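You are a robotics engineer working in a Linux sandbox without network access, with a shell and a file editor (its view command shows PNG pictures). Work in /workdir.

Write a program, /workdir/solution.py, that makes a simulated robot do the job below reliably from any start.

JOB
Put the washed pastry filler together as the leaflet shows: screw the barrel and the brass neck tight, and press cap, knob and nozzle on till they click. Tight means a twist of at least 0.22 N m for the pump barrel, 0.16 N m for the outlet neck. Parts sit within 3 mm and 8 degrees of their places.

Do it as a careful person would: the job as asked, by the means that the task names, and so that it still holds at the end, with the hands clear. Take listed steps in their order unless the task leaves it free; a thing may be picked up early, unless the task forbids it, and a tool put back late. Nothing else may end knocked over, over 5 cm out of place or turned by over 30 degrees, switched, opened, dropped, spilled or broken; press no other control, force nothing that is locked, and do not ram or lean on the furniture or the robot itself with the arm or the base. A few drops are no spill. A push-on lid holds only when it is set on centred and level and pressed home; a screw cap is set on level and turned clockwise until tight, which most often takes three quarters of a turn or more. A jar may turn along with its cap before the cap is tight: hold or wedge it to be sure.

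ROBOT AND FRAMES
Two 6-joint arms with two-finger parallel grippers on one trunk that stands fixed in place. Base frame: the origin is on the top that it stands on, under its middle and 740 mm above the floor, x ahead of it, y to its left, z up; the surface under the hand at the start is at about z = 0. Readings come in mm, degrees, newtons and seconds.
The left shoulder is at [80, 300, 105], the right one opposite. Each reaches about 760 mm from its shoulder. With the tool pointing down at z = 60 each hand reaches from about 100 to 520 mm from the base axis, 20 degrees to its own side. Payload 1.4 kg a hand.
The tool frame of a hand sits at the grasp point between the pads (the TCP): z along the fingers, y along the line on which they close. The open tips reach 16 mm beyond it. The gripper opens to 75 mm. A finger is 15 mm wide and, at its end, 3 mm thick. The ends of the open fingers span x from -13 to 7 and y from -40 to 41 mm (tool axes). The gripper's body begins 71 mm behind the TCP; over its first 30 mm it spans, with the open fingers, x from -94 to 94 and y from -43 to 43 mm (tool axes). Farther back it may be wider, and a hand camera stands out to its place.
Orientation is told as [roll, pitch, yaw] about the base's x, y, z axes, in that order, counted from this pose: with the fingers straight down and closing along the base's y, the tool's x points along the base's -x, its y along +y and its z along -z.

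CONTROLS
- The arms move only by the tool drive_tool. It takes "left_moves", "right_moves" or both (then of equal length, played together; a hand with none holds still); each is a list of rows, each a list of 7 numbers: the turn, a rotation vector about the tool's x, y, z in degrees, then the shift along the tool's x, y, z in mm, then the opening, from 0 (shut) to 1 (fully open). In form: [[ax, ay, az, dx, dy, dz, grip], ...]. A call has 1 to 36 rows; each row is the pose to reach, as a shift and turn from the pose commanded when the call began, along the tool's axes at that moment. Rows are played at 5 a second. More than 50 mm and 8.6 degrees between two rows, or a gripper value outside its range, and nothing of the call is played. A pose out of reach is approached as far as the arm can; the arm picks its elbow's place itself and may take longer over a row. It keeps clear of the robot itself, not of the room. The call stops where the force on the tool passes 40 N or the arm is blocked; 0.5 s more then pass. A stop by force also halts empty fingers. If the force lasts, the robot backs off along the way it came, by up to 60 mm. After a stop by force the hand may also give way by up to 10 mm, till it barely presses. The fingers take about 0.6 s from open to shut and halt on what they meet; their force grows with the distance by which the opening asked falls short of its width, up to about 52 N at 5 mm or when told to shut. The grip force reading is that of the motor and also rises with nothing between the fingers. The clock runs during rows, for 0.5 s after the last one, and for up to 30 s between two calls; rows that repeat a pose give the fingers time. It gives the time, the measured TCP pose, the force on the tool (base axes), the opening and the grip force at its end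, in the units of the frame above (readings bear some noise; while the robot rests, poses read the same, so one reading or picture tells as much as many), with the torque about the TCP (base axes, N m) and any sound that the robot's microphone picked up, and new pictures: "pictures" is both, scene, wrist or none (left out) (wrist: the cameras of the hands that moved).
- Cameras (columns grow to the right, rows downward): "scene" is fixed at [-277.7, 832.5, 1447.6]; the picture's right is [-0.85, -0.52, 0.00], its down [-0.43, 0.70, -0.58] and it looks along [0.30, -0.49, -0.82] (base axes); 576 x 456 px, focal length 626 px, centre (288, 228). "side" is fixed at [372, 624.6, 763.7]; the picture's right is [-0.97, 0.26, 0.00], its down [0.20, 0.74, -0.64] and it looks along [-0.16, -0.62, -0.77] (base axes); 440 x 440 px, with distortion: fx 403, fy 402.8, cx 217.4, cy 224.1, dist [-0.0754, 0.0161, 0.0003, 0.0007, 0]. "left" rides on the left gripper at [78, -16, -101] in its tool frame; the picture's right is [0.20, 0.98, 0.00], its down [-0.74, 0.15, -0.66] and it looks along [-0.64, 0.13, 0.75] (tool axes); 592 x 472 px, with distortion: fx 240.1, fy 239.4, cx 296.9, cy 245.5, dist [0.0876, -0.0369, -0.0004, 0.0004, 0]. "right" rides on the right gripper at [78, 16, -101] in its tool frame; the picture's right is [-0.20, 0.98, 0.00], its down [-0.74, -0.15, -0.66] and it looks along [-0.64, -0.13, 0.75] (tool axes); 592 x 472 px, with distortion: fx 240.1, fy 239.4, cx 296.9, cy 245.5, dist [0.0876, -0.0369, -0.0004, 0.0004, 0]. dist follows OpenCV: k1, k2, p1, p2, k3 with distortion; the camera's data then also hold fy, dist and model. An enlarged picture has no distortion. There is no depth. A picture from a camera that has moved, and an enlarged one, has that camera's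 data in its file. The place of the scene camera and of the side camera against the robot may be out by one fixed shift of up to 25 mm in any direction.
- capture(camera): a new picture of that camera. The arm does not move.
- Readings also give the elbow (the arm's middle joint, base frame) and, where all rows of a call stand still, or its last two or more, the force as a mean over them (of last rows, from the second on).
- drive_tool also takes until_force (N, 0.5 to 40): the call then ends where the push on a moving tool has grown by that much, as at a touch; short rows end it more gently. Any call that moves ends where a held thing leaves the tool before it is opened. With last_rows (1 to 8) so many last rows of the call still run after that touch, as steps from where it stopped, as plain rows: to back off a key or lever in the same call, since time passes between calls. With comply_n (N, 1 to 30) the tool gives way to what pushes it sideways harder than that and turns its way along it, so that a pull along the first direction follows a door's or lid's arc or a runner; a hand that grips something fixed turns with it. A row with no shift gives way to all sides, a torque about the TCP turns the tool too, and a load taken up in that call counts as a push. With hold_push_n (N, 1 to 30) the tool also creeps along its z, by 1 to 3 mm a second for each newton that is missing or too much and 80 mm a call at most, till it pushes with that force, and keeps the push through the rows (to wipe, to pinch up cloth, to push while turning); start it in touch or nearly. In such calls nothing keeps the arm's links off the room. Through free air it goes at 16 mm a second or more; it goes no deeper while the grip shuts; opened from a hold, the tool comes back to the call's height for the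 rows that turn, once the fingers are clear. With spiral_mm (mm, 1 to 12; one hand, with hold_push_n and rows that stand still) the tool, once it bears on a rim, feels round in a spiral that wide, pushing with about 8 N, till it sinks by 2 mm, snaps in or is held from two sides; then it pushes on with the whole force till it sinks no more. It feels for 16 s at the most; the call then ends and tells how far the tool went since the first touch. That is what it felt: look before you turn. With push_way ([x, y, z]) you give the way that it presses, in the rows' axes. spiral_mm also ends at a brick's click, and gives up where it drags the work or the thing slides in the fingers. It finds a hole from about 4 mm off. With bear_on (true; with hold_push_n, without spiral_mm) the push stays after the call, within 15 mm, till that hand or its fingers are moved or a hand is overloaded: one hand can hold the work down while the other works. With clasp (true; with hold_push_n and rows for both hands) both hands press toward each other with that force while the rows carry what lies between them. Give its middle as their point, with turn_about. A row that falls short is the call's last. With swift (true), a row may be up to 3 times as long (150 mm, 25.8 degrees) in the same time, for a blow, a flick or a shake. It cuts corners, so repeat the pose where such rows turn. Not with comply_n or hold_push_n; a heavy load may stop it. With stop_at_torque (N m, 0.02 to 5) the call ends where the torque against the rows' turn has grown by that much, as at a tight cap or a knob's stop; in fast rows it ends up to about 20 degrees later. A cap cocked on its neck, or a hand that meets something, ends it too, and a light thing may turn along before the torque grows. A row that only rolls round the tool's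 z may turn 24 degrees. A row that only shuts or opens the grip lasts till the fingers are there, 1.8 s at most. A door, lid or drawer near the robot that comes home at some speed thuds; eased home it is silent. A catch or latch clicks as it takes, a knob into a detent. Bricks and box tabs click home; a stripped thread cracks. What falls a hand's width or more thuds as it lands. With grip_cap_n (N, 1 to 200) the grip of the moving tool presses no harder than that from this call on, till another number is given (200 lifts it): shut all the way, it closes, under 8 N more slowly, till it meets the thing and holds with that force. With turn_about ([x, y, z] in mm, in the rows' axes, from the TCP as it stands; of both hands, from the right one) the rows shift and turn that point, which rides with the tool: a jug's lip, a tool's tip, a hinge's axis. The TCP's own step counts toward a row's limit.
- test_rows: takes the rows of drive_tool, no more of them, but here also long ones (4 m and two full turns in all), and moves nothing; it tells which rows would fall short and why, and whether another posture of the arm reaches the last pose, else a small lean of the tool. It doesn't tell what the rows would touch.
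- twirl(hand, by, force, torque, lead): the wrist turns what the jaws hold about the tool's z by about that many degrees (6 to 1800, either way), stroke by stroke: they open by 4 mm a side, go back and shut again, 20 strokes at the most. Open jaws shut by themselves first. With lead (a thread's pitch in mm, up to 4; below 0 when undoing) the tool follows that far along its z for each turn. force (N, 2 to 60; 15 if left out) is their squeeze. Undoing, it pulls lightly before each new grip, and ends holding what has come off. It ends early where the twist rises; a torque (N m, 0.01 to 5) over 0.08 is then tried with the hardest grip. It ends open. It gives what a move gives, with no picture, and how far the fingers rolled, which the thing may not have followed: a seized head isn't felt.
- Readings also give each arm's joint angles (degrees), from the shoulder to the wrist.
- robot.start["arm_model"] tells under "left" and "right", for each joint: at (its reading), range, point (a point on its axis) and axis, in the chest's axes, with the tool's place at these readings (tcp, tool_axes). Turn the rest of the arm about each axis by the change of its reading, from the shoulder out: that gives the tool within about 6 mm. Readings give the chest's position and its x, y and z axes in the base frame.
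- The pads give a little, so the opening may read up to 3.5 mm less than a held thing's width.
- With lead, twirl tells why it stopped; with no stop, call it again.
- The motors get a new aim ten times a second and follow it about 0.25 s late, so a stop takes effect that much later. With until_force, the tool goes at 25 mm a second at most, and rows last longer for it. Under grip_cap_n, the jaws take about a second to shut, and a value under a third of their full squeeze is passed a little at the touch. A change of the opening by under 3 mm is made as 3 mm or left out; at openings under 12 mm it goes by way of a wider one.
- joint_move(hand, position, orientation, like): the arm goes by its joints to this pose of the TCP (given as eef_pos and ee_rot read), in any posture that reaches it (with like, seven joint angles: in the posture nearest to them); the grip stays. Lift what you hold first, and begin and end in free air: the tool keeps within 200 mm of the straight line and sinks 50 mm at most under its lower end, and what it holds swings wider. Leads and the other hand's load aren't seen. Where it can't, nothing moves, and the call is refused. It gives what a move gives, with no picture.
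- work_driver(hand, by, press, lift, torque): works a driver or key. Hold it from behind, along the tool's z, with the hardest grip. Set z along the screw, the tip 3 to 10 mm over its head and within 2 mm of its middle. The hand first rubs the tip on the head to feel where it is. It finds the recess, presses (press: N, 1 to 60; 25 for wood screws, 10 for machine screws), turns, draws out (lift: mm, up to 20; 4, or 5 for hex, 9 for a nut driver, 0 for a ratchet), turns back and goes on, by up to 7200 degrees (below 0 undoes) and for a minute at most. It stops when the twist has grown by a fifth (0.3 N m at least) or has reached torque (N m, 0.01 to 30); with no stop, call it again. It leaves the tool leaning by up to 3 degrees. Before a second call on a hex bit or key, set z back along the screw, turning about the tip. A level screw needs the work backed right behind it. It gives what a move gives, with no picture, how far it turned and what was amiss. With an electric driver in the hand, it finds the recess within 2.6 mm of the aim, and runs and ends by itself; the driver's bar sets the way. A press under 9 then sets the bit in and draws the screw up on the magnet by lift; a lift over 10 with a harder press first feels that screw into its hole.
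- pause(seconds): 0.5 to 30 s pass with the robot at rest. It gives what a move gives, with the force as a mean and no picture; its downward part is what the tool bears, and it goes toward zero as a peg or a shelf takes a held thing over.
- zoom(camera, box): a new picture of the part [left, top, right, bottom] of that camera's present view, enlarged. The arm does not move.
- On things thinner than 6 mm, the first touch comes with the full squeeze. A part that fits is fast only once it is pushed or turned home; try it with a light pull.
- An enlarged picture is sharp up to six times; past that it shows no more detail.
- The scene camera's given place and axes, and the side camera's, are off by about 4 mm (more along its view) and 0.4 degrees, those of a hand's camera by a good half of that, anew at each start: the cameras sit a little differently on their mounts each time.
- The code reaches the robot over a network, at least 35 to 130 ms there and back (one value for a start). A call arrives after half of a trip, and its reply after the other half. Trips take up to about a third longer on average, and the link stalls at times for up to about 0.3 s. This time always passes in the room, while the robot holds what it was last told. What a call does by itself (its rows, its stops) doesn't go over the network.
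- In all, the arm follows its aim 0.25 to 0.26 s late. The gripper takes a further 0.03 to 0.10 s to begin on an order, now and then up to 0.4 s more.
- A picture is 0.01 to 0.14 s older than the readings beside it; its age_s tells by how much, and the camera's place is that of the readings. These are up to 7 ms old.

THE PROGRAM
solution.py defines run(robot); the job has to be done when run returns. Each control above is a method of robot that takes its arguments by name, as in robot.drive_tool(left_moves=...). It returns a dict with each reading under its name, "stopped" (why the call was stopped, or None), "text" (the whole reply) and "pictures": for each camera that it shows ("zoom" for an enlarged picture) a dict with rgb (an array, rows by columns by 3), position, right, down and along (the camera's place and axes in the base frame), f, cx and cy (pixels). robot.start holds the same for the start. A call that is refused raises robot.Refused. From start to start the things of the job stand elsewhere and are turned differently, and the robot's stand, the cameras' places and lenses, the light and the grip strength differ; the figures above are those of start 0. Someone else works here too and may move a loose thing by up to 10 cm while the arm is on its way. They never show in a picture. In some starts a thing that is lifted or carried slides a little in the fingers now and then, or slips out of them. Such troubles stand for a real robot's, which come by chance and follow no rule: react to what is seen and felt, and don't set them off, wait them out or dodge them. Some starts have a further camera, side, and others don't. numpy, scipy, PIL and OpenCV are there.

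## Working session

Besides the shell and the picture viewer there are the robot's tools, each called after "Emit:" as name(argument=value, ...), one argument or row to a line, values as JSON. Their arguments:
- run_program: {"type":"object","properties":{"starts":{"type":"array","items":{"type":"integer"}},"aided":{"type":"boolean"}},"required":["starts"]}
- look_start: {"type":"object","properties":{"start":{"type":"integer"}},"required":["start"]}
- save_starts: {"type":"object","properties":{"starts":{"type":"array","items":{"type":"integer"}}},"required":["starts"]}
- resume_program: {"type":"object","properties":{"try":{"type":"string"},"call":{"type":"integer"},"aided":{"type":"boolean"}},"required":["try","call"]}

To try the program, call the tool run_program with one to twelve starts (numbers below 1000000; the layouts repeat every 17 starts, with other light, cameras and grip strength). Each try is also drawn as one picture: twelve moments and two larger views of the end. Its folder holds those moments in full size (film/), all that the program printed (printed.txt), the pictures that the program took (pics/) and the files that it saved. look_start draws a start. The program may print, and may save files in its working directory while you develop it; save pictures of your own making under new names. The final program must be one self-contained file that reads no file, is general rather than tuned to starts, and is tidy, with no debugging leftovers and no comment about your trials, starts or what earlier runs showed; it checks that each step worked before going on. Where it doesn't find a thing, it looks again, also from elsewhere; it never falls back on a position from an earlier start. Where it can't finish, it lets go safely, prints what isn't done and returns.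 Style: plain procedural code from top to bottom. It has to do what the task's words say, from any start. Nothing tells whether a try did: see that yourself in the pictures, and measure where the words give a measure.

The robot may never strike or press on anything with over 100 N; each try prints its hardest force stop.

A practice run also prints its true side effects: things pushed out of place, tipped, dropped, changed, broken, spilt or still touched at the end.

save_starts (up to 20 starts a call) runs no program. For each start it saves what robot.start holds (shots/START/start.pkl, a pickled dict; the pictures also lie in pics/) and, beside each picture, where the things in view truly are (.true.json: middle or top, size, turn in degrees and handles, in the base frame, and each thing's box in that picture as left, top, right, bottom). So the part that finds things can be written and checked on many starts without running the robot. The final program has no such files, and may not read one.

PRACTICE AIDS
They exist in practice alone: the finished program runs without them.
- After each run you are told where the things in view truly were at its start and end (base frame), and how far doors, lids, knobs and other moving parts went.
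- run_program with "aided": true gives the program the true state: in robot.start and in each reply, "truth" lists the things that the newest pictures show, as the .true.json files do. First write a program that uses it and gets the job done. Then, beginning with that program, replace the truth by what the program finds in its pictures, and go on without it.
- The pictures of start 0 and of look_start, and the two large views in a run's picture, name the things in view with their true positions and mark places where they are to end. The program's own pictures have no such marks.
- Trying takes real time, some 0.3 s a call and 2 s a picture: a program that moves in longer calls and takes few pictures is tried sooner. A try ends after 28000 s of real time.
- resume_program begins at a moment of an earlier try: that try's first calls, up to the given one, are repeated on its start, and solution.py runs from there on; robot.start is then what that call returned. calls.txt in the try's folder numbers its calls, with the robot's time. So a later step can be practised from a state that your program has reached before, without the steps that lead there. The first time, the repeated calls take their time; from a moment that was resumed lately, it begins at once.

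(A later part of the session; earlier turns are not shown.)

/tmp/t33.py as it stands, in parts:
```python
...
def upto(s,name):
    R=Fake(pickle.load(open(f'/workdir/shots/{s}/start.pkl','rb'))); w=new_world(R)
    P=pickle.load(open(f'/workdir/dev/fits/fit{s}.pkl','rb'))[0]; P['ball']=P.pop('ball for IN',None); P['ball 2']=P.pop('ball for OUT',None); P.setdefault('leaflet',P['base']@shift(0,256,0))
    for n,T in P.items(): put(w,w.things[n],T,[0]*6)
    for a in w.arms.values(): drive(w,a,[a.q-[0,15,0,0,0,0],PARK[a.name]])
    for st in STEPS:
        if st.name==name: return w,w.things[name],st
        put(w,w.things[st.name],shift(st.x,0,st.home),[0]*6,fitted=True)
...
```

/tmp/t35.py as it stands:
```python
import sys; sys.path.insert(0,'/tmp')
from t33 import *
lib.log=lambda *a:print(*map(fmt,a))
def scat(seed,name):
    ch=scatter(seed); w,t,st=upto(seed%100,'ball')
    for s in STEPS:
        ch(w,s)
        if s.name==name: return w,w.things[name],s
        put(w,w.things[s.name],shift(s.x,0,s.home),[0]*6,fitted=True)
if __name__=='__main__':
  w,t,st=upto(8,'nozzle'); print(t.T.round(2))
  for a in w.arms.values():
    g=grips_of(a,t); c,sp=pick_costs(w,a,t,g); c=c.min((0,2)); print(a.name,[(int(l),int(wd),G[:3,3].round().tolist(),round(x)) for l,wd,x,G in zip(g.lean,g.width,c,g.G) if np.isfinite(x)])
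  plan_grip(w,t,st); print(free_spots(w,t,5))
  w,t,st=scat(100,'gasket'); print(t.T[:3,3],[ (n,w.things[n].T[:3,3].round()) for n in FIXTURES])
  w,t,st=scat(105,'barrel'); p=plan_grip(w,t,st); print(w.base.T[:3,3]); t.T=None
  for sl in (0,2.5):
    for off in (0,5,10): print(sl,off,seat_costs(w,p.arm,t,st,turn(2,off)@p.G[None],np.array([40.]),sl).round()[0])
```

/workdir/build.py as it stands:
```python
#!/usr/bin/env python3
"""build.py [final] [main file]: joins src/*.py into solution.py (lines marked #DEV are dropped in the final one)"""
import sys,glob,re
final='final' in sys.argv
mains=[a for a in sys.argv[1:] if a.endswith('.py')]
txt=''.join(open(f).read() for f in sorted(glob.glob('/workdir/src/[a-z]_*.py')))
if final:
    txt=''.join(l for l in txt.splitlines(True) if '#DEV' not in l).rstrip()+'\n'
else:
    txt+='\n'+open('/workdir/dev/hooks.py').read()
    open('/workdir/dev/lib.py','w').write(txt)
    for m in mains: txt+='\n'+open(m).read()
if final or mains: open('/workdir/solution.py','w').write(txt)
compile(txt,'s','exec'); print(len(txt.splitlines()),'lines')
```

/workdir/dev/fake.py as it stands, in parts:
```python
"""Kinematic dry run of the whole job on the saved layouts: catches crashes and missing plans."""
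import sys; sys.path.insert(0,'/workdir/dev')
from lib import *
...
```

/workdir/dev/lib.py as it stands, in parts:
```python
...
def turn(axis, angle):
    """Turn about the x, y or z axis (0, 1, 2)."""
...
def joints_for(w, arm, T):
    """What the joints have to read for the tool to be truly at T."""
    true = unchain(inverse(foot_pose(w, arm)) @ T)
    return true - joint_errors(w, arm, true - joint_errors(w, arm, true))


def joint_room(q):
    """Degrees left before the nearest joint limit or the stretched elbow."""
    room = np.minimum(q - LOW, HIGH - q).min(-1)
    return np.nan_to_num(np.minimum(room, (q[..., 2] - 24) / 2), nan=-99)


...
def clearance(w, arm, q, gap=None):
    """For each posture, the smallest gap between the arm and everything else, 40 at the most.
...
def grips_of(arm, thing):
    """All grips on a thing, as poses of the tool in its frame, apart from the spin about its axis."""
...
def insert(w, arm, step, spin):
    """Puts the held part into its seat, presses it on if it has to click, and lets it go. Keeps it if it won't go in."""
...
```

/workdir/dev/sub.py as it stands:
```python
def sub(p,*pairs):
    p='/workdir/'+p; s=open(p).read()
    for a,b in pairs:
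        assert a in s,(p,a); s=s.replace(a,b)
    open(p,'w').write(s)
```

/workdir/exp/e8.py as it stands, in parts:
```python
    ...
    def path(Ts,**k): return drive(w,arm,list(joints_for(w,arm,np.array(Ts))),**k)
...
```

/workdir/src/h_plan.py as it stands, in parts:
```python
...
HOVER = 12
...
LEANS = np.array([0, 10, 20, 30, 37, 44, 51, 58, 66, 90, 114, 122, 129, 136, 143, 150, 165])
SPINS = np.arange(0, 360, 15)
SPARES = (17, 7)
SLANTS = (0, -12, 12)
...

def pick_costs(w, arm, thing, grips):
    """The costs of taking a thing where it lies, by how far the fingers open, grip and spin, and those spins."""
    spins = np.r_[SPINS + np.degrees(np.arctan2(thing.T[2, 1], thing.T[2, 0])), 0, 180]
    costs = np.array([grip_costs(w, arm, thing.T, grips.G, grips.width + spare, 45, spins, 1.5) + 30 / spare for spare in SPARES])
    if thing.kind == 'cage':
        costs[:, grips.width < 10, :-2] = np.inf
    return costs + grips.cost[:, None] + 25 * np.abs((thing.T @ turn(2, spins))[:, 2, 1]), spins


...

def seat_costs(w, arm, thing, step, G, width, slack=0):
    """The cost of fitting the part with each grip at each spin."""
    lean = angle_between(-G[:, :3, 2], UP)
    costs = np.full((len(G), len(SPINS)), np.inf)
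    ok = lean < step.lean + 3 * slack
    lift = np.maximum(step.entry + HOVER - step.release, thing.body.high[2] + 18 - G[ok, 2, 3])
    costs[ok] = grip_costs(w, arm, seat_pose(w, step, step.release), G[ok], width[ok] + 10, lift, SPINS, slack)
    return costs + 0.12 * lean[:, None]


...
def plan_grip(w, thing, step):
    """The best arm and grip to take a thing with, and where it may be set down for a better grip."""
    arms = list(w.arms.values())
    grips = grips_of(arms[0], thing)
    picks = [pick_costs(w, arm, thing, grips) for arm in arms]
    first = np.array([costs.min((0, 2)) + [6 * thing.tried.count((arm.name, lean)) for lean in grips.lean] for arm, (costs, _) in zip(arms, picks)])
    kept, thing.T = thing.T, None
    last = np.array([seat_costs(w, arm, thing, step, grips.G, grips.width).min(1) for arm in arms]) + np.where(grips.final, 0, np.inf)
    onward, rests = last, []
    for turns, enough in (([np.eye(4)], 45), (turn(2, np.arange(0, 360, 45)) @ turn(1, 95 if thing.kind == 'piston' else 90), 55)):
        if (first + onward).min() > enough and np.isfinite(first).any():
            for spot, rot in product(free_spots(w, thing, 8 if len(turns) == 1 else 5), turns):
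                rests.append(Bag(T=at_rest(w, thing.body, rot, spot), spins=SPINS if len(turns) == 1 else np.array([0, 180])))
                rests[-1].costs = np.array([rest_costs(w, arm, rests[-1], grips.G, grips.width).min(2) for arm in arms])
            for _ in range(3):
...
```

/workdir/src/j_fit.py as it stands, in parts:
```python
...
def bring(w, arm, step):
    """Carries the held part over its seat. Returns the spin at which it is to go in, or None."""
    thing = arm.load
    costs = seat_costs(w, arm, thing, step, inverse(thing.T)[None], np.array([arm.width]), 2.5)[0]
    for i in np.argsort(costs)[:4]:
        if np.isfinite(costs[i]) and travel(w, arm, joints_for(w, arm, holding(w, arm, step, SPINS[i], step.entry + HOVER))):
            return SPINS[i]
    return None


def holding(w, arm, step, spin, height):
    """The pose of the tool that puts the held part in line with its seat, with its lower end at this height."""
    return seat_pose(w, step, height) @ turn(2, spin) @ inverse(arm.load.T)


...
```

```bash
cd /workdir; export OMP_NUM_THREADS=1 OPENBLAS_NUM_THREADS=1; cat > /tmp/t36.py <<'E'
import sys; sys.path.insert(0,'/tmp')
from t35 import *
w,t,st=upto(8,'nozzle'); a=w.arms['right']; g=grips_of(a,t); spins=np.arange(335,366,2.5)
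for G,wd,l in zip(g.G,g.width,g.lean):
    if l in(-90,-114,-66) and wd<30:
        q=joints_for(w,a,t.T@turn(2,spins)@G); ok=joint_room(q)>0
        if ok.any(): print(l,G[:3,3].round(1),clearance(w,a,q[ok],np.full(ok.sum(),wd+7)).round(1),joint_room(q).max().round())
E
python3 /tmp/t36.py
```

```text
-114 [-2.3  0.   9.9] [-15.  -12.5 -10.5  -7.6  -5.8  -5.5  -6.   -6.1  -6.   -6.4  -6.3  -6.1  -5.4] 48.0
-114 [-6.   0.   8.2] [-15.  -12.   -9.5  -6.5  -5.   -5.7  -5.8  -5.8  -5.9  -5.9  -5.2  -5.1  -4.9] 47.0
-114 [-9.6  0.   6.6] [-16.  -13.  -10.1  -5.9  -2.4  -1.9  -2.6  -3.4  -4.1  -4.1  -4.5  -4.8  -4.8] 47.0
-114 [-11.9   0.    5.6] [-16.5 -13.2  -9.3  -5.   -1.4   0.5  -0.2  -0.9  -1.7  -2.4  -3.1  -3.6  -3.8] 47.0
-90 [-3.  0. 11.] [-16.5 -14.  -12.   -8.6  -5.8  -5.7  -6.5  -6.3  -6.1  -5.4  -5.8  -6.5  -6.7] 28.0
-90 [-7.  0. 11.] [-17.  -14.2 -10.7  -7.2  -4.4  -5.2  -5.9  -5.8  -5.2  -4.9  -5.5  -6.2  -6.2] 27.0
-90 [-11.   0.  11.] [-13.5 -10.9  -7.9  -4.3  -1.3  -1.3  -2.1  -2.8  -3.5  -4.2  -4.9  -5.1  -4.9] 26.0
-90 [-13.5   0.   11. ] [-11.5  -8.5  -5.6  -2.8   0.2   1.1   0.4  -0.4  -1.1  -1.8  -2.5  -3.2  -3.9] 26.0
-66 [-3.1  0.  12.3] [-11.4 -13. ] 3.0
-66 [-6.8  0.  13.9] [-14.2 -13. ] 2.0
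-66 [-10.5   0.   15.6] [-15.2] 1.0
-66 [-12.7   0.   16.6] [-13.2] 0.0
-114 [-2.3  0.  13.9] [-16.  -13.5 -11.   -8.4  -5.5  -6.3  -6.1  -6.3  -6.5  -6.4  -6.   -5.7  -5.7] 47.0
-114 [-6.   0.  12.2] [-15.  -12.   -9.   -6.   -5.8  -6.   -5.9  -5.9  -5.8  -5.4  -5.2  -5.8  -5.6] 47.0
-114 [-9.6  0.  10.6] [-16.5 -13.5 -10.3  -6.3  -2.6  -2.7  -3.5  -4.2  -4.9  -4.9  -5.1  -5.5  -5.6] 47.0
-114 [-11.9   0.    9.6] [-17.5 -14.2  -9.9  -6.   -1.7  -0.3  -1.   -1.8  -2.5  -3.2  -3.9  -4.3  -4.6] 47.0
-90 [-3.  0. 15.] [-13.5 -11.5  -9.5  -6.9  -5.8  -6.5  -6.4  -6.2  -6.2  -5.8  -6.6  -6.6  -6.9] 28.0
-90 [-7.  0. 15.] [-14.  -12.   -8.8  -5.9  -5.2  -6.   -6.1  -5.7  -5.3  -5.6  -6.3  -6.1  -6.1] 27.0
-90 [-11.   0.  15.] [-13.5 -10.3  -7.2  -3.6  -1.4  -2.2  -2.9  -3.6  -4.3  -5.   -5.7  -5.8  -5.4] 26.0
-90 [-13.5   0.   15. ] [-11.5  -8.6  -5.2  -2.3  -0.6   0.3  -0.5  -1.2  -1.9  -2.6  -3.3  -4.   -4.7] 26.0
-66 [-3.1  0.  16.3] [-10.7 -12.4] 2.0
-66 [-6.8  0.  17.9] [-12.2] 1.0
-66 [-10.5   0.   19.6] [-15.5] 0.0
```

```bash
cd /workdir; export OMP_NUM_THREADS=1 OPENBLAS_NUM_THREADS=1; cat > /tmp/e.py <<'E'
import sys; sys.path.insert(0,'/workdir/dev')
from sub import sub
sub('src/h_plan.py',
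("SPINS = np.arange(0, 360, 15)\n","SPINS, FINE_SPINS = np.arange(0, 360, 15), np.arange(0, 360, 3)\n"),
("def pick_costs(w, arm, thing, grips):","def pick_costs(w, arm, thing, grips, spins):"),
("np.r_[SPINS + np.degrees(np.arctan2(thing.T[2, 1]","np.r_[spins + np.degrees(np.arctan2(thing.T[2, 1]"),
("def seat_costs(w, arm, thing, step, G, width, slack=0):","def seat_costs(w, arm, thing, step, G, width, spins=SPINS, slack=0):"),
("np.full((len(G), len(SPINS)), np.inf)","np.full((len(G), len(spins)), np.inf)"),
("width[ok] + 10, lift, SPINS, slack)","width[ok] + 10, lift, spins, slack)"),
("""    picks = [pick_costs(w, arm, thing, grips) for arm in arms]
    first = np.array([costs.min((0, 2)) + [6 * thing.tried.count((arm.name, lean)) for lean in grips.lean] for arm, (costs, _) in zip(arms, picks)])
""","""    for spins in (SPINS, FINE_SPINS):
        picks = [pick_costs(w, arm, thing, grips, spins) for arm in arms]
        first = np.array([costs.min((0, 2)) for costs, _ in picks])
        first += [[5 * thing.tried.count((arm.name, lean)) ** 2 for lean in grips.lean] for arm in arms]
        if first.min() < 35:
            break
"""))
sub('src/j_fit.py',
("np.array([arm.width]), 2.5)[0]\n    for i in np.argsort(costs)[:4]:","np.array([arm.width]), FINE_SPINS, 2.5)[0]\n    for i in np.argsort(costs)[:24:6]:"),
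("holding(w, arm, step, SPINS[i], step.entry + HOVER))):\n            return SPINS[i]","holding(w, arm, step, FINE_SPINS[i], step.entry + HOVER))):\n            return FINE_SPINS[i]"))
E
python3 /tmp/e.py; python3 build.py;  (time timeout 500 python3 dev/fake.py 8 100) 2>&1 | cut -c1-700 & timeout 500 python3 dev/fake.py 105 101 | cut -c1-700; wait
```

```text
1784 lines
5 sim 761 s, 400 calls, cpu 29 | ball l0(28) | ball l0(28) | cage l90(82) l44(71) l0(19) | gask l0(25) | barr r51(33) Sl0/150 | neck l-10(14) Sl0/150 | pist r90(74) l-30(16) | cap l20(33) | knob r-58(46) | nozz l-10(18) | coll l0(22) | hopp l-30(13) | cove l-10(15)
1 sim 684 s, 360 calls, cpu 14 | ball l0(27) | ball l0(29) | cage l-30(18) | gask l10(45) | barr l-10(12) Sl0/150 | neck l0(12) Sl0/150 | pist l-30(19) | cap l10(30) | knob l51(22) | nozz r-58(28) | coll r-143(91) l44(21) | hopp l-30(13) | cove l-20(23)
8 sim 766 s, 395 calls, cpu 22 | ball l0(25) | ball l0(31) | cage l0(16) | gask l0(23) | barr r58(23) Sl10/135 | neck r51(33) Sr20/150 | pist r-30(14) | cap r20(23) | knob r-150(67) l58(24) | nozz r-90(101) r-58(29) | coll r10(17) | hopp l-30(13) | cove l-10(15)
no route [69.2 57.3 38.6 75.5 18.6 -111.3] [32.6 29.2 82.6 65.8 -20.1 92.8]
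0 sim 845 s, 439 calls, cpu 34 | ball l0(28) | ball l0(34) | cage l0(15) | gask r20(81) | barr r51(22) Sl10/135 | neck r0(12) Sr20/150 | pist r58(55) l-30(14) | cap r-143(62) l44(19) | knob r-20(16) | nozz r-90(56) r-58(25) | coll r-150(103) l90(48) r44(18) | hopp l-30(13) | cove l-10(15)

real	0m56.488s
user	0m56.310s
sys	0m0.068s
```

Emit:
run_program(
  starts=[0,1,2,4,5,6],
  aided=true,
)

```text
start 0: the program ran to its end; ended at 310 s after 215 calls; force stops 0; side effects: none; picture: runs/023_start0/film.png
truly, at the start (base frame, mm): valve ball middle [255.0, 234.0, 27.0], turned -92.0 degrees; valve ball middle [257.0, 284.0, 27.0], turned -92.0 degrees; valve cage middle [185.0, 364.0, 23.0], turned -89.0 degrees; hopper middle [394.0, 216.0, 56.0], turned -1.0 degrees; hopper cover middle [406.0, 347.0, 27.0], turned -149.0 degrees; gasket middle [316.0, 242.0, 23.0], turned -92.0 degrees; piston middle [379.0, -319.0, 70.0], turned 170.0 degrees; drip collar middle [173.0, -266.0, 7.0], turned -135.0 degrees; pump barrel middle [479.0, -165.0, 20.0], turned 5.0 degrees; barrel cap middle [255.0, -250.0, 20.0], turned 90.0 degrees; plunger knob middle [358.0, -120.0, 17.0], turned 75.0 degrees; outlet neck middle [226.0, -130.0, 16.0], turned 156.0 degrees; nozzle middle [303.0, -182.0, 21.0], turned 136.0 degrees; hopper board middle [343.0, 301.0, 12.0], turned -92.0 degrees; pump board middle [340.0, -255.0, 11.0], turned -90.0 degrees; pastry filler base middle [345.0, 15.0, 25.0], turned -90.0 degrees
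truly, at the end (base frame, mm): valve ball middle [345.0, 93.0, 27.0], turned -92.0 degrees; valve ball middle [345.0, -69.0, 27.0], turned 105.0 degrees; valve cage middle [345.0, 93.0, 44.0], turned 143.0 degrees; hopper middle [394.0, 216.0, 56.0], turned -1.0 degrees; hopper cover middle [406.0, 347.0, 27.0], turned -149.0 degrees; gasket middle [344.0, 2.0, 44.0], turned 14.0 degrees; piston middle [379.0, -319.0, 70.0], turned 170.0 degrees; drip collar middle [173.0, -266.0, 7.0], turned -135.0 degrees; pump barrel middle [479.0, -165.0, 20.0], turned 5.0 degrees; barrel cap middle [255.0, -250.0, 20.0], turned 90.0 degrees; plunger knob middle [358.0, -120.0, 17.0], turned 75.0 degrees; outlet neck middle [226.0, -130.0, 16.0], turned 156.0 degrees; nozzle middle [303.0, -182.0, 21.0], turned 136.0 degrees; hopper board middle [343.0, 301.0, 12.0], turned -92.0 degrees; pump board middle [340.0, -255.0, 11.0], turned -90.0 degrees
Not fitted: gasket, barrel, neck, piston, cap, knob, nozzle, collar, hopper, cover

start 1: the program ran to its end; ended at 1154 s after 678 calls; force stops 0; side effects: none; picture: runs/023_start1/film.png
truly, at the start (base frame, mm): valve ball middle [268.0, 396.0, 27.0], turned -83.0 degrees; valve ball middle [262.0, 446.0, 27.0], turned -83.0 degrees; valve cage middle [314.0, 524.0, 35.0], turned -98.0 degrees; hopper middle [417.0, 450.0, 56.0], turned -83.0 degrees; hopper cover middle [419.0, 563.0, 27.0], turned 132.0 degrees; gasket middle [326.0, 413.0, 23.0], turned -83.0 degrees; piston middle [387.0, -120.0, 70.0], turned -32.0 degrees; drip collar middle [224.0, -101.0, 19.0], turned -13.0 degrees; pump barrel middle [379.0, 74.0, 20.0], turned 90.0 degrees; barrel cap middle [187.0, -180.0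, 8.0], turned 83.0 degrees; plunger knob middle [224.0, -25.0, 25.0], turned -18.0 degrees; outlet neck middle [326.0, 47.0, 27.0], turned -4.0 degrees; nozzle middle [375.0, -67.0, 21.0], turned -21.0 degrees; hopper board middle [344.0, 476.0, 12.0], turned -83.0 degrees; pump board middle [340.0, -55.0, 11.0], turned -90.0 degrees; pastry filler base middle [345.0, 215.0, 25.0], turned -90.0 degrees
truly, at the end (base frame, mm): valve ball middle [345.0, 293.0, 27.0], turned -97.0 degrees; valve ball middle [345.0, 131.0, 27.0], turned 87.0 degrees; valve cage middle [345.0, 293.0, 44.0], turned 180.0 degrees; hopper middle [345.0, 293.0, 83.0], turned -113.0 degrees; hopper cover middle [344.0, 292.0, 135.0], turned 102.0 degrees; gasket middle [344.0, 204.0, 37.0], turned 125.0 degrees; piston middle [344.0, 203.0, 96.0], turned 1.0 degrees; drip collar middle [344.0, 131.0, 79.0], turned -136.0 degrees; pump barrel middle [345.0, 203.0, 76.0], turned 77.0 degrees; barrel cap middle [345.0, 203.0, 112.0], turned 154.0 degrees; plunger knob middle [344.0, 203.0, 154.0], turned 29.0 degrees; outlet neck middle [345.0, 131.0, 62.0], turned -122.0 degrees; nozzle middle [345.0, 131.0, 100.0], turned 149.0 degrees; hopper board middle [344.0, 476.0, 12.0], turned -83.0 degrees; pastry filler base middle [345.0, 215.0, 25.0], turned -90.0 degrees
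The pastry filler is assembled.

start 2: the program ran to its end; ended at 589 s after 357 calls; force stops 0; side effects: none; picture: runs/023_start2/film.png
truly, at the start (base frame, mm): valve ball middle [263.0, 108.0, 27.0], turned -91.0 degrees; valve ball middle [264.0, 158.0, 27.0], turned -91.0 degrees; valve cage middle [151.0, 272.0, 10.0], turned 98.0 degrees; hopper middle [444.0, 200.0, 56.0], turned 71.0 degrees; hopper cover middle [338.0, 222.0, 27.0], turned -91.0 degrees; gasket middle [323.0, 117.0, 23.0], turned -91.0 degrees; piston middle [401.0, -179.0, 19.0], turned 179.0 degrees; drip collar middle [132.0, -458.0, 7.0], turned 159.0 degrees; pump barrel middle [456.0, -307.0, 32.0], turned 148.0 degrees; barrel cap middle [187.0, -353.0, 8.0], turned -173.0 degrees; plunger knob middle [370.0, -315.0, 25.0], turned -156.0 degrees; outlet neck middle [236.0, -214.0, 15.0], turned 94.0 degrees; nozzle middle [446.0, -407.0, 21.0], turned -48.0 degrees; pump board middle [340.0, -355.0, 11.0], turned -90.0 degrees; hopper board middle [349.0, 177.0, 12.0], turned -91.0 degrees; pastry filler base middle [345.0, -85.0, 25.0], turned -90.0 degrees
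truly, at the end (base frame, mm): valve ball middle [345.0, -7.0, 27.0], turned 71.0 degrees; valve ball middle [345.0, -169.0, 27.0], turned -138.0 degrees; valve cage middle [182.0, -78.0, 10.0], turned -18.0 degrees; hopper middle [444.0, 200.0, 56.0], turned 71.0 degrees; hopper cover middle [338.0, 222.0, 27.0], turned -91.0 degrees; gasket middle [323.0, 117.0, 23.0], turned -91.0 degrees; piston middle [400.0, -179.0, 19.0], turned 178.0 degrees; drip collar middle [132.0, -458.0, 7.0], turned 159.0 degrees; pump barrel middle [456.0, -307.0, 32.0], turned 148.0 degrees; barrel cap middle [187.0, -353.0, 8.0], turned -173.0 degrees; plunger knob middle [370.0, -315.0, 25.0], turned -156.0 degrees; outlet neck middle [236.0, -214.0, 15.0], turned 94.0 degrees; nozzle middle [446.0, -407.0, 21.0], turned -48.0 degrees; pump board middle [340.0, -355.0, 11.0], turned -90.0 degrees
Not fitted: cage, gasket, barrel, neck, piston, cap, knob, nozzle, collar, hopper, cover

start 4: the program ran to its end; ended at 643 s after 376 calls; force stops 0; side effects: none; picture: runs/023_start4/film.png
truly, at the start (base frame, mm): valve ball middle [253.0, 219.0, 27.0], turned -88.0 degrees; valve cage middle [168.0, 253.0, 10.0], turned 91.0 degrees; hopper middle [407.0, 259.0, 56.0], turned -88.0 degrees; hopper cover middle [322.0, 336.0, 27.0], turned -88.0 degrees; gasket middle [312.0, 231.0, 23.0], turned -88.0 degrees; piston middle [323.0, -322.0, 70.0], turned -96.0 degrees; drip collar middle [254.0, -373.0, 15.0], turned 99.0 degrees; pump barrel middle [407.0, -245.0, 31.0], turned 66.0 degrees; barrel cap middle [255.0, -250.0, 20.0], turned 90.0 degrees; plunger knob middle [370.0, -335.0, 25.0], turned 91.0 degrees; outlet neck middle [448.0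, -103.0, 15.0], turned 97.0 degrees; nozzle middle [286.0, -126.0, 9.0], turned 81.0 degrees; hopper board middle [335.0, 292.0, 12.0], turned -88.0 degrees; pump board middle [340.0, -255.0, 11.0], turned -90.0 degrees; pastry filler base middle [345.0, 15.0, 25.0], turned -90.0 degrees; filler leaflet middle [601.0, 22.0, 133.0], turned -88.0 degrees
truly, at the end (base frame, mm): valve ball middle [345.0, 93.0, 27.0], turned -104.0 degrees; valve ball middle [345.0, -69.0, 27.0], turned 116.0 degrees; valve cage middle [174.0, 21.0, 10.0], turned -131.0 degrees; hopper middle [407.0, 259.0, 56.0], turned -88.0 degrees; hopper cover middle [322.0, 336.0, 27.0], turned -88.0 degrees; gasket middle [312.0, 231.0, 23.0], turned -88.0 degrees; piston middle [323.0, -322.0, 70.0], turned -96.0 degrees; drip collar middle [254.0, -373.0, 15.0], turned 99.0 degrees; pump barrel middle [407.0, -245.0, 31.0], turned 66.0 degrees; barrel cap middle [255.0, -250.0, 20.0], turned 90.0 degrees; plunger knob middle [370.0, -335.0, 25.0], turned 91.0 degrees; outlet neck middle [448.0, -103.0, 15.0], turned 97.0 degrees; nozzle middle [286.0, -126.0, 9.0], turned 81.0 degrees; hopper board middle [335.0, 292.0, 12.0], turned -88.0 degrees; pump board middle [340.0, -255.0, 11.0], turned -90.0 degrees
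Not fitted: cage, gasket, barrel, neck, piston, cap, knob, nozzle, collar, hopper, cover

start 5: the program ran to its end; ended at 449 s after 275 calls; force stops 1, the hardest at 49 N; side effects: none; picture: runs/023_start5/film.png
truly, at the start (base frame, mm): valve ball middle [274.0, 389.0, 27.0], turned -80.0 degrees; valve ball middle [265.0, 438.0, 27.0], turned -80.0 degrees; valve cage middle [177.0, 496.0, 23.0], turned 87.0 degrees; hopper middle [427.0, 407.0, 56.0], turned -167.0 degrees; hopper cover middle [383.0, 554.0, 27.0], turned 165.0 degrees; gasket middle [332.0, 409.0, 23.0], turned -80.0 degrees; piston middle [444.0, -67.0, 70.0], turned -133.0 degrees; drip collar middle [135.0, -84.0, 7.0], turned -1.0 degrees; pump barrel middle [410.0, -5.0, 50.0], turned 90.0 degrees; barrel cap middle [181.0, -166.0, 8.0], turned -179.0 degrees; plunger knob middle [403.0, -132.0, 25.0], turned 66.0 degrees; outlet neck middle [441.0, 71.0, 16.0], turned -155.0 degrees; nozzle middle [333.0, -94.0, 22.0], turned -51.0 degrees; pastry filler base middle [345.0, 215.0, 25.0], turned -90.0 degrees; filler leaflet middle [600.0, 207.0, 133.0], turned -90.0 degrees; hopper board middle [345.0, 473.0, 12.0], turned -80.0 degrees
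truly, at the end (base frame, mm): valve ball middle [345.0, 293.0, 27.0], turned -157.0 degrees; valve ball middle [345.0, 131.0, 27.0], turned -150.0 degrees; valve cage middle [345.0, 293.0, 44.0], turned 0.0 degrees; hopper middle [427.0, 407.0, 56.0], turned -167.0 degrees; hopper cover middle [383.0, 554.0, 27.0], turned 165.0 degrees; gasket middle [345.0, 203.0, 37.0], turned 177.0 degrees; piston middle [444.0, -67.0, 70.0], turned -133.0 degrees; drip collar middle [135.0, -84.0, 7.0], turned -1.0 degrees; pump barrel middle [410.0, -5.0, 50.0], turned 90.0 degrees; barrel cap middle [181.0, -166.0, 8.0], turned -179.0 degrees; plunger knob middle [403.0, -132.0, 25.0], turned 66.0 degrees; outlet neck middle [441.0, 71.0, 16.0], turned -155.0 degrees; nozzle middle [333.0, -94.0, 22.0], turned -51.0 degrees; hopper board middle [345.0, 473.0, 12.0], turned -80.0 degrees; pastry filler base middle [345.0, 215.0, 25.0], turned -90.0 degrees
Not fitted: barrel, neck, piston, cap, knob, nozzle, collar, hopper, cover

start 6: the program ran to its end; ended at 352 s after 237 calls; force stops 0; side effects: none; picture: runs/023_start6/film.png
truly, at the start (base frame, mm): valve ball middle [247.0, 125.0, 27.0], turned -95.0 degrees; valve ball middle [251.0, 174.0, 27.0], turned -95.0 degrees; valve cage middle [223.0, 286.0, 35.0], turned 155.0 degrees; hopper middle [446.0, 189.0, 56.0], turned 82.0 degrees; hopper cover middle [329.0, 233.0, 27.0], turned -95.0 degrees; gasket middle [308.0, 130.0, 23.0], turned -95.0 degrees; piston middle [332.0, -422.0, 70.0], turned 150.0 degrees; drip collar middle [200.0, -446.0, 13.0], turned -41.0 degrees; pump barrel middle [410.0, -305.0, 50.0], turned 90.0 degrees; barrel cap middle [181.0, -359.0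, 8.0], turned 159.0 degrees; plunger knob middle [159.0, -259.0, 13.0], turned -168.0 degrees; outlet neck middle [453.0, -383.0, 27.0], turned 152.0 degrees; nozzle middle [275.0, -288.0, 21.0], turned 172.0 degrees; hopper board middle [338.0, 187.0, 12.0], turned -95.0 degrees; pump board middle [340.0, -355.0, 11.0], turned -90.0 degrees; pastry filler base middle [345.0, -85.0, 25.0], turned -90.0 degrees
truly, at the end (base frame, mm): valve ball middle [345.0, -7.0, 27.0], turned -36.0 degrees; valve ball middle [345.0, -169.0, 27.0], turned -84.0 degrees; valve cage middle [346.0, -7.0, 44.0], turned -126.0 degrees; hopper middle [446.0, 189.0, 56.0], turned 82.0 degrees; hopper cover middle [330.0, 233.0, 27.0], turned -95.0 degrees; gasket middle [345.0, -100.0, 47.0], turned 146.0 degrees; piston middle [332.0, -422.0, 70.0], turned 150.0 degrees; drip collar middle [200.0, -446.0, 13.0], turned -41.0 degrees; pump barrel middle [410.0, -305.0, 50.0], turned 90.0 degrees; barrel cap middle [181.0, -359.0, 8.0], turned 159.0 degrees; plunger knob middle [159.0, -259.0, 13.0], turned -168.0 degrees; outlet neck middle [453.0, -383.0, 27.0], turned 152.0 degrees; nozzle middle [275.0, -288.0, 21.0], turned 172.0 degrees; pump board middle [340.0, -355.0, 11.0], turned -90.0 degrees; hopper board middle [338.0, 187.0, 12.0], turned -95.0 degrees
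Not fitted: gasket, barrel, neck, piston, cap, knob, nozzle, collar, hopper, cover
```

```bash
cd /workdir; sort -k4 -n /tmp/mem.txt | tail -1; for s in 0 6; do echo "== $s"; sed -n '/DONE cage/,$p' runs/023_start$s/log.txt | grep -v reach | cut -c1-190; done
```

```text
14:00:23 Mem: 3984 2406 1308 13 498 1578 0.13 0.51 0.72 2/151 5571
== 0
[167|490] DONE cage
[167|490] == CP 167 gasket 
[171|500] inspect gasket 0 0.84 [ 0.4  0.4 -1.4] tilt 0/0
[171|500] plan gasket left lean 10 G [1.4 0.0 18.0] first 17.25 last 8.28 onward 8.28 0
[174|513]   see gasket (0.87 0.86 0.87 [-1.1 0.8 -0.1 0.5 0.5 0.0]) 1 [-0.4 -0.5 -1.4] tilt 0/0
[177|520]   see gasket (0.87 0.87 1.59 [-0.05 -0.52 0.07 0.06 0.10 -0.05]) 1 [-0.1 -0.5 -1.3] tilt 0/0
[181|527]   close gasket [0.51 -0.67 -0.25 0.09 -0.01 -0.30]
[182|531]   gap 37.60 39
[184|537]   see gasket (0.84 0.87 1.03 [0.3 -0.6 1.1 0.6 -1.5 -0.0]) 1 [-0.1  0.1 -0.6] tilt 2/3
[187|562]   see gasket (0.78 0.87 0.29 [0.09 -0.14 0.33 -0.22 -0.37 0.00]) 1 [-0.9  0.2  0.9] tilt 0/1
[187|562]   over seat [0.13 0.84 0.29 0.24 -0.27 -0.24]
[189|567]   see gasket (0.74 0.87 0.13 [0.06 -0.11 0.20 -0.19 -0.21 0.00]) 1 [-1.4  0.   0.6] tilt 1/1
[189|567]   over seat [0.71 0.82 -0.94 0.18 -0.56 -0.25]
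[191|575] == CP 191 gasket held 198
[192|578]   down 52.35 [1.2 -5.0 6.2]
[196|589]   see gasket (0.44 1 0.52 [0.03 0.02 0.29 0.53 -0.14 -0.00]) 3 [-1.2  0.9 -2. ] tilt 1/22
[196|589]   true 39.43 [344   2  44] yaw 14 tilt 22 (31.00 56.00)
[196|589] == CP 196 gasket 
[198|592]   see gasket (0.43 1 0.43 [0.07 0.01 0.23 0.27 0.05 -0.00]) 3 [-1.2  0.9 -1.6] tilt 1/22
[198|592]   true 39.83 [344   2  44] yaw 14 tilt 22 (31.00 56.00)
[198|592] == CP 198 gasket 
[200|595]   see gasket (0.45 1 0.19 [-0.04 -0.00 0.13 0.21 0.07 -0.00]) 3 [-1.2  0.9 -1.4] tilt 1/22
[200|596]   true 39.99 [344   2  44] yaw 14 tilt 22 (31.00 56.00)
[200|596] == CP 200 gasket 
[202|599]   see gasket (0.44 1 0.23 [-0.03 0.02 0.12 0.26 0.09 -0.00]) 3 [-1.2  0.9 -1.3] tilt 2/22
[202|599]   true 40.14 [344   2  44] yaw 14 tilt 22 (31.00 56.00)
[202|599] == CP 202 gasket 
[204|603]   see gasket (0.44 1 0.21 [-0.03 0.02 0.12 0.20 0.09 -0.00]) 3 [-1.1  0.9 -1.2] tilt 2/22
[204|603]   true 40.25 [344   2  44] yaw 14 tilt 22 (31.00 56.00)
[204|603] == CP 204 gasket 
[206|607]   see gasket (0.46 1 0.22 [0.04 0.03 0.11 0.19 0.06 -0.00]) 3 [-1.1  0.9 -1.1] tilt 2/22
[206|607]   true 40.33 [344   2  44] yaw 14 tilt 22 (31.00 56.00)
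[206|607] == CP 206 gasket 
[208|611]   see gasket (0.45 1 0.18 [0.01 0.02 0.11 0.19 0.04 -0.00]) 3 [-1.1  0.9 -1. ] tilt 2/22
[208|611]   true 40.40 [344   2  44] yaw 14 tilt 22 (31.00 56.00)
[208|611] == CP 208 gasket 
[210|614]   see gasket (0.45 1 0.12 [0.03 0.03 0.08 0.15 0.05 -0.00]) 3 [-1.1  0.9 -1. ] tilt 2/22
[210|614]   true 40.45 [344   2  44] yaw 14 tilt 22 (31.00 56.00)
[210|614] == CP 210 gasket 
[212|618]   see gasket (0.46 1 0.30 [0.06 0.04 0.13 0.12 0.04 -0.00]) 3 [-1.1  0.9 -0.9] tilt 3/22
[212|618]   true 40.50 [344   2  44] yaw 14 tilt 22 (31.00 56.00)
[212|618] == CP 212 gasket 
[214|622]   see gasket (0.45 1 0.10 [-0.00 0.00 0.09 0.10 0.06 -0.00]) 3 [-1.1  0.9 -0.9] tilt 3/22
[214|622]   true 40.55 [344   2  44] yaw 14 tilt 22 (31.00 56.00)
[215|631] END 10
== 6
[167|450] DONE cage
[167|450] == CP 167 gasket 
[171|461] inspect gasket 0 0.83 [ 0.   0.2 -1. ] tilt 0/0
[171|462] plan gasket left lean 10 G [1.4 0.0 18.0] first 16.36 last 13.06 onward 13.06 0
[174|470]   see gasket (0.94 0.86 0.44 [-0.89 0.72 0.58 -0.19 -0.04 0.00]) 0 [-0.3 -0.2 -0.6] tilt 0/0
[177|475]   see gasket (0.94 0.87 0.07 [-0.03 -0.21 0.06 0.06 0.04 -0.02]) 0 [-0.2 -0.3 -0.6] tilt 0/0
[179|479]   close gasket [0.02 -0.64 0.19 0.18 0.09 0.30]
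[180|484]   gap 38.20 39
[182|489]   see gasket (0.82 0.90 0.16 [0.42 -0.29 0.68 -0.23 -0.40 0.00]) 1 [-0.4 -0.1 -0.2] tilt 1/0
[186|507]   see gasket (0.76 0.90 0.16 [-0.15 0.05 0.25 0.14 0.16 0.00]) 1 [-1.2  0.8  1. ] tilt 1/1
[186|507]   over seat [-0.8 -0.9 -2.6 -0.6 0.3 -0.3]
[189|513]   see gasket (0.76 0.90 0.16 [-0.11 0.03 0.24 0.22 0.19 0.00]) 1 [-1.3 -0.   1.4] tilt 1/1
[189|513]   over seat [0.54 0.38 -0.28 0.49 0.20 0.12]
[190|517] == CP 190 gasket held 324
[191|520]   down 54.71 [-3.0 7.0 -3.4]
[196|541]   see gasket (0.09 1 1.29 [0.1 -0.6 1.1 -0.0 -0.0 0.0]) 2 [ -3.    0.  -10.4] tilt 0/34
[198|544]   see gasket (0.08 1 0.86 [-0.37 -0.29 0.92 0.01 -0.05 0.00]) 2 [ -3.    0.  -10.4] tilt 0/34
[200|548]   see gasket (0.07 1 1.87 [-0.32 -0.69 0.80 0.02 -0.12 0.01]) 2 [ -3.    0.  -10.4] tilt 0/34
[200|548] LOOSE inf
[200|548] == CP 200 gasket 
[204|558] inspect gasket 0 0.44 [-0.  -0.3  0.9] tilt 22/34
[204|559] plan gasket left lean -165 G [-2.7 0.0 -11.2] first inf last inf onward inf 0
[204|559] == CP 204 gasket 
[208|572] inspect gasket 0 0.45 [-0.2 -0.2  1.4] tilt 21/34
[208|573] plan gasket left lean -165 G [-2.7 0.0 -11.2] first inf last inf onward inf 0
[208|573] == CP 208 gasket 
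[212|587] inspect gasket 0 0.45 [-0.2 -0.1  1.5] tilt 21/34
[212|588] plan gasket left lean -165 G [-2.7 0.0 -11.2] first inf last inf onward inf 0
[212|588] == CP 212 gasket 
[216|600] inspect gasket 0 0.45 [-0.2 -0.1  1.4] tilt 21/34
[216|603] plan gasket left lean -165 G [-2.7 0.0 -11.2] first inf last inf onward inf 0
[216|603] == CP 216 gasket 
[220|616] inspect gasket 0 0.45 [-0.3 -0.1  1.6] tilt 21/34
[220|617] plan gasket left lean -165 G [-2.7 0.0 -11.2] first inf last inf onward inf 0
[220|617] == CP 220 gasket 
[224|629] inspect gasket 0 0.45 [-0.3 -0.1  1.5] tilt 21/34
[224|631] plan gasket left lean -165 G [-2.7 0.0 -11.2] first inf last inf onward inf 0
[224|631] == CP 224 gasket 
[228|644] inspect gasket 0 0.46 [-0.3 -0.1  1.5] tilt 21/34
[228|645] plan gasket left lean -165 G [-2.7 0.0 -11.2] first inf last inf onward inf 0
[228|645] == CP 228 gasket 
[232|658] inspect gasket 0 0.45 [-0.3 -0.   1.4] tilt 21/34
[232|659] plan gasket left lean -165 G [-2.7 0.0 -11.2] first inf last inf onward inf 0
[232|659] == CP 232 gasket 
[236|673] inspect gasket 0 0.45 [-0.3 -0.1  1.3] tilt 21/34
[236|675] plan gasket left lean -165 G [-2.7 0.0 -11.2] first inf last inf onward inf 0
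[237|683] END 10
```

```bash
cd /workdir; for s in 2 4; do echo "== $s"; sed -n '/DONE ball 2/,$p' runs/023_start$s/log.txt | grep -v "reach\|CP" | cut -c1-170 | head -42; done
```

```text
== 2
[134|405] DONE ball 2
[141|430] inspect cage 0 0.73 [-0.5 -0.5 -1.4] tilt 98/98
[141|437] plan cage left lean 90 G [11.0 0.0 10.0] first 12.17 last inf onward 71.35 48
[144|455]   see cage (0.63 1 0.56 [-0.41 -0.84 -0.46 -0.06 -0.55 0.17]) 0 [-0.9 -0.4 -0.8] tilt 97/98
[149|464]   see cage (0.63 1 0.61 [-0.45 0.50 0.04 0.19 0.14 0.04]) 0 [-0.7 -0.4 -0.7] tilt 98/98
[153|471]   close cage [0.44 -0.26 0.64 0.07 0.23 -0.03]
[154|475]   gap 21.70 24.00
[156|481]   see cage (0.65 0.80 2.91 [0.8 0.4 -1.3 0.4 -0.9 3.2]) 1 [-1.   1.5 -1.7] tilt 97/98
[156|481]   set down [190.0 363.0 12.0] 0 71.52
[158|490]   see cage (0.68 0.79 0.32 [0.02 0.02 -0.01 0.01 -0.08 0.52]) 0 [-1.6  0.6 -2.1] tilt 90/92
[167|516] inspect cage 0 0.71 [-0.5 -0.  -1.8] tilt 100/98
[167|522] plan cage left lean -90 G [-11.0 0.0 8.0] first 12.52 last inf onward 71.01 48
[177|550] inspect cage 0 0.71 [-1.2  1.1 -2.9] tilt 98/98
[177|556] plan cage left lean 114 G [10.5 0.0 5.4] first 13.73 last inf onward 72.03 48
[180|570]   see cage (0.73 1 1.47 [-0.2 -1.1 0.7 -1.0 2.7 -0.5]) 0 [-0.9  0.6 -3.3] tilt 100/98
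[184|577]   see cage (0.59 1 1.11 [0.28 0.08 -0.32 0.12 -0.70 -0.16]) 0 [-1.   0.6 -3.3] tilt 100/98
[185|580]   close cage [0.23 0.37 0.93 -0.14 -0.46 -0.15]
[186|583]   gap 21.30 24.00
[188|588]   see cage (0.64 0.79 0.63 [1.2 0.3 0.2 0.7 -2.1 -1.0]) 0 [-1.2  0.4 -5.1] tilt 98/98
[188|588]   set down [190.0 363.0 12.0] 0 71.78
[190|593]   see cage (0.67 0.79 0.07 [0.19 0.11 0.03 0.09 -0.11 -0.10]) 0 [-0.7  1.  -5.4] tilt 91/91
[199|619] inspect cage 0 0.76 [-0.7  0.1 -1.1] tilt 100/98
[199|625] plan cage left lean 122 G [9.9 0.0 4.0] first 11.86 last inf onward 72.41 48
[202|640]   see cage (0.73 1 1.48 [1.3 0.0 0.8 -0.5 0.8 -0.9]) 0 [-0.4  0.  -2.1] tilt 101/98
[206|648]   see cage (0.73 1 0.85 [0.13 0.64 -0.60 -0.01 -0.14 -0.02]) 0 [-0.5  0.1 -2.3] tilt 101/98
[207|650]   close cage [-0.52 -0.31 0.44 0.10 0.02 0.01]
[208|653]   gap 21.70 24.00
[210|660]   see cage (0.76 0.81 1.05 [-0.4 -0.1 0.7 -0.9 -0.8 -1.3]) 0 [-0.3  0.4 -2.4] tilt 101/97
[210|660]   set down [190.0 363.0 12.0] 0 73.12
[212|667]   see cage (0.75 0.81 0.10 [-0.16 -0.10 0.01 -0.08 -0.09 -0.15]) 0 [-0.6  0.5 -2.7] tilt 91/87
[222|698] inspect cage 0 0.75 [ 0.4  1.8 -0.8] tilt 100/98
[222|704] plan cage left lean 66 G [9.6 0.0 14.4] first 15.37 last inf onward 71.82 48
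[225|720]   see cage (0.63 1 2.03 [1.0 0.7 -1.9 1.6 -2.0 0.7]) 0 [-0.7  1.8 -0.8] tilt 97/98
[229|726]   see cage (0.60 1 2.72 [-0.3 -0.5 -1.0 -0.2 -0.1 -0.1]) 0 [-1.   1.6 -0.6] tilt 97/98
[230|728]   close cage [-0.02 -0.23 -0.61 0.20 -0.01 0.15]
[231|731]   gap 21.30 24.00
[233|736]   see cage (0.62 0.81 0.18 [-0.47 -0.12 -0.64 -0.03 -0.17 0.20]) 0 [-1.1  1.7 -0.5] tilt 96/97
[233|736]   set down [190.0 -103.0 12.0] 0 71.75
[235|751]   see cage (0.64 0.81 0.05 [0.01 0.02 -0.03 -0.02 -0.06 -0.16]) 2 [-0.6  0.1  1. ] tilt 90/91
[247|791] inspect cage 0 0.65 [-0.6 -1.2 -0.8] tilt 99/98
[247|797] plan cage right lean -90 G [-11.0 0.0 8.0] first 11.82 last inf onward 71.57 48
[250|815]   see cage (0.56 1 6.28 [-3.4 -2.9 0.2 -0.5 0.7 -3.4]) 0 [-0.6 -0.5  1.4] tilt 100/98
== 4
[131|405] DONE ball 2
[136|425] inspect cage 0 0.67 [-0.7  0.2 -1.2] tilt 101/98
[136|432] plan cage left lean 114 G [10.5 0.0 5.4] first 11.40 last inf onward 71.23 48
[139|451]   see cage (0.68 1 6.16 [0.1 0.0 3.8 1.0 0.5 0.8]) 1 [-1.5 -3.  -2.2] tilt 101/98
[142|458]   see cage (0.53 1 0.58 [0.01 0.23 -0.11 0.13 0.50 0.14]) 1 [-1.6 -3.1 -2.4] tilt 102/98
[146|465]   close cage [-0.71 0.53 0.09 0.06 -0.20 0.15]
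[147|469]   gap 21.70 24.00
[149|474]   see cage (0.61 0.80 0.84 [1.0 -0.7 -0.2 -0.8 -2.4 0.7]) 1 [-0.4  1.6 -3.5] tilt 101/98
[149|474]   set down [186.3 36.3 12.0] 0 71.22
[151|484]   see cage (0.66 0.80 2.44 [1.0 -0.7 0.1 -1.1 -1.9 0.2]) 0 [ 0.5 -0.  -4. ] tilt 88/88
[161|513] inspect cage 0 0.62 [ 1.1  0.1 -2.3] tilt 101/98
[161|520] plan cage left lean -90 G [-11.0 0.0 8.0] first 12.42 last inf onward 68.79 48
[164|542]   see cage (0.60 1 3.99 [-2.4 -0.1 -0.9 0.5 -1.6 0.5]) 0 [ 0.3 -0.7 -0.7] tilt 100/98
[167|548]   see cage (0.56 1 1.05 [0.13 0.28 -0.53 -0.28 -0.43 -0.33]) 0 [ 0.3 -0.5 -0.5] tilt 100/98
[170|554]   close cage [-0.79 0.15 0.80 0.10 -0.23 0.12]
[171|557]   gap 21.30 24.00
[173|563]   see cage (0.55 0.85 0.76 [-0.8 0.4 -0.4 -0.4 -0.2 -1.4]) 0 [-0.1 -0.2 -0.7] tilt 99/97
[173|563]   set down [130.0 123.0 12.0] 0 69.16
[175|570]   see cage (0.60 0.86 0.10 [-0.11 0.09 -0.04 0.08 0.17 -0.23]) 0 [-0.2  1.7 -0.8] tilt 90/89
[183|594] inspect cage 0 0.70 [-0.4 -0.2 -2. ] tilt 102/98
[183|602] plan cage left lean -114 G [-9.6 0.0 3.6] first 11.58 last inf onward 69.75 48
[186|617]   see cage (0.65 1 0.99 [-0.3 0.6 1.3 0.3 -1.7 0.6]) 0 [ 0.2 -0.1 -1.6] tilt 101/98
[189|623]   see cage (0.51 1 0.16 [-0.11 0.00 -0.16 -0.10 0.26 -0.02]) 0 [ 0.2 -0.1 -1.5] tilt 101/98
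[193|630]   close cage [-1.9 0.6 0.3 0.1 -0.2 -0.0]
[194|633]   gap 21.30 24.00
[196|638]   see cage (0.60 0.86 0.66 [-0.2 0.3 0.0 -0.3 -2.7 -0.9]) 1 [ 0.4  0.3 -1.5] tilt 98/97
[196|639]   set down [130.0 123.0 12.0] 0 69.89
[198|645]   see cage (0.60 0.87 9.49 [1.4 -0.7 -0.3 0.1 1.4 -0.3]) 1 [-0.2 -0.5 -0.6] tilt 92/91
[206|672] inspect cage 0 0.71 [-1.5  0.4 -3.3] tilt 100/98
[206|679] plan cage right lean 90 G [11.0 0.0 10.0] first 13.35 last inf onward 69.88 48
[210|711]   see cage (0.59 1 7.47 [-5.1 -1.8 -0.6 -0.5 -1.6 -0.8]) 0 [-1.2 -0.6 -1.7] tilt 98/98
[214|718]   see cage (0.53 1 3.50 [-1.3 -2.0 -0.6 -0.2 0.1 -0.1]) 0 [-1.4 -1.  -1.6] tilt 98/98
[217|723]   close cage [0.72 0.50 0.03 -0.12 0.40 0.04]
[218|726]   gap 21.70 24.00
[220|733]   see cage (0.59 0.79 1.60 [2.3 -0.7 -0.5 -1.1 -5.1 0.4]) 1 [-2.3 -1.3 -2.6] tilt 94/95
[220|734]   set down [130.0 123.0 12.0] 0 69.24
[222|739]   see cage (0.60 0.79 0.07 [0.05 0.07 -0.06 0.11 -0.16 0.09]) 1 [-2.6 -0.3 -2.6] tilt 91/92
[234|784] inspect cage 0 0.67 [ 0.1 -0.4 -0.4] tilt 99/98
[234|790] plan cage right lean 66 G [9.6 0.0 14.4] first 12.50 last inf onward 69.32 48
[238|816]   see cage (0.58 1 0.70 [0.3 -0.7 -0.9 -0.4 -1.4 -0.2]) 1 [-0.4 -0.8 -0.2] tilt 98/98
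[242|823]   see cage (0.52 1 1.26 [-0.06 0.03 -0.55 -0.19 -0.27 0.02]) 1 [-0.4 -1.   0. ] tilt 97/98
[246|829]   close cage [1.8 0.7 -0.1 -0.1 0.2 -0.2]
```

```bash
cd /workdir; s=5; sed -n '/DONE gasket/,$p' runs/023_start$s/log.txt | cut -c1-190 | head -70; head -22 runs/023_start5/log.txt
```

```text
[217|607] DONE gasket
[217|607] == CP 217 barrel 
[226|631] ribs 0.00
[226|631] inspect barrel 0 0.36 [ 217.  -518.5  -26.7] tilt 104/0
[226|639] plan barrel right lean 58 G [8.8 0.0 56.7] first 20.81 last 25.08 onward 25.08 8
[228|652] == CP 228 barrel 
[232|662] STOP drive_tool stopped in row 2 (right hand): the force on the tool passed its limit at 49 N (the readings are from after the
[235|669] inspect barrel 0 0 None
[274|786] inspect barrel 600 0 None
[275|791] END 9
[24|49] pin left ((base 0.63))
[26|54] pin left ((hopper board 0.58) (pump board 0.48))
[29|69] pin right ((base 0.74))
[31|74] pin right ((pump board 0.66))
[57|178] base 0 [0.  0.  1.1] tilt 0/0
[57|178] hopper board 0 [-0.1  0.8  0.7] tilt 0/0
[57|178] pump board 0 [ 0.2 -0.5  0.9] tilt 0/0
[57|178] leaflet 0 [-0.5  0.3  0.6] tilt 0/0
[57|178] stand 0 None
[57|178] collar 0.49 [ 0.4 -0.2  1. ] tilt 1/0
[57|178] gasket 0.69 [-0.9 -0.3 -1.4] tilt 2/0
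[57|178] knob 0.70 [ 1.1  0.8 -2.5] tilt 1/0
[57|178] cage 0.61 [-1.5  0.5  0.6] tilt 2/0
[57|178] neck 0.60 [ 0.4  1.1 -2.6] tilt 90/90
[57|178] cover 0.80 [-2.   0.6 -4.7] tilt 1/0
[57|178] hopper 0.67 [-1.1  1.3 -0.9] tilt 1/0
[57|178] cap 0.66 [ 0.5  0.9 -1.6] tilt 1/0
[57|178] barrel 0.32 [ 204.2 -452.2  -29.2] tilt 97/0
[57|178] nozzle 0.78 [ 1.   0.5 -2.2] tilt 98/102
[57|178] piston 0.47 [ 0.5  0.7 -1.6] tilt 0/0
[57|178] ball 0.69 [-0.1  0.1  0.2] tilt 2/0
[57|178] ball 2 0.30 [777.5 293.4 -18.7] tilt 0/0
```

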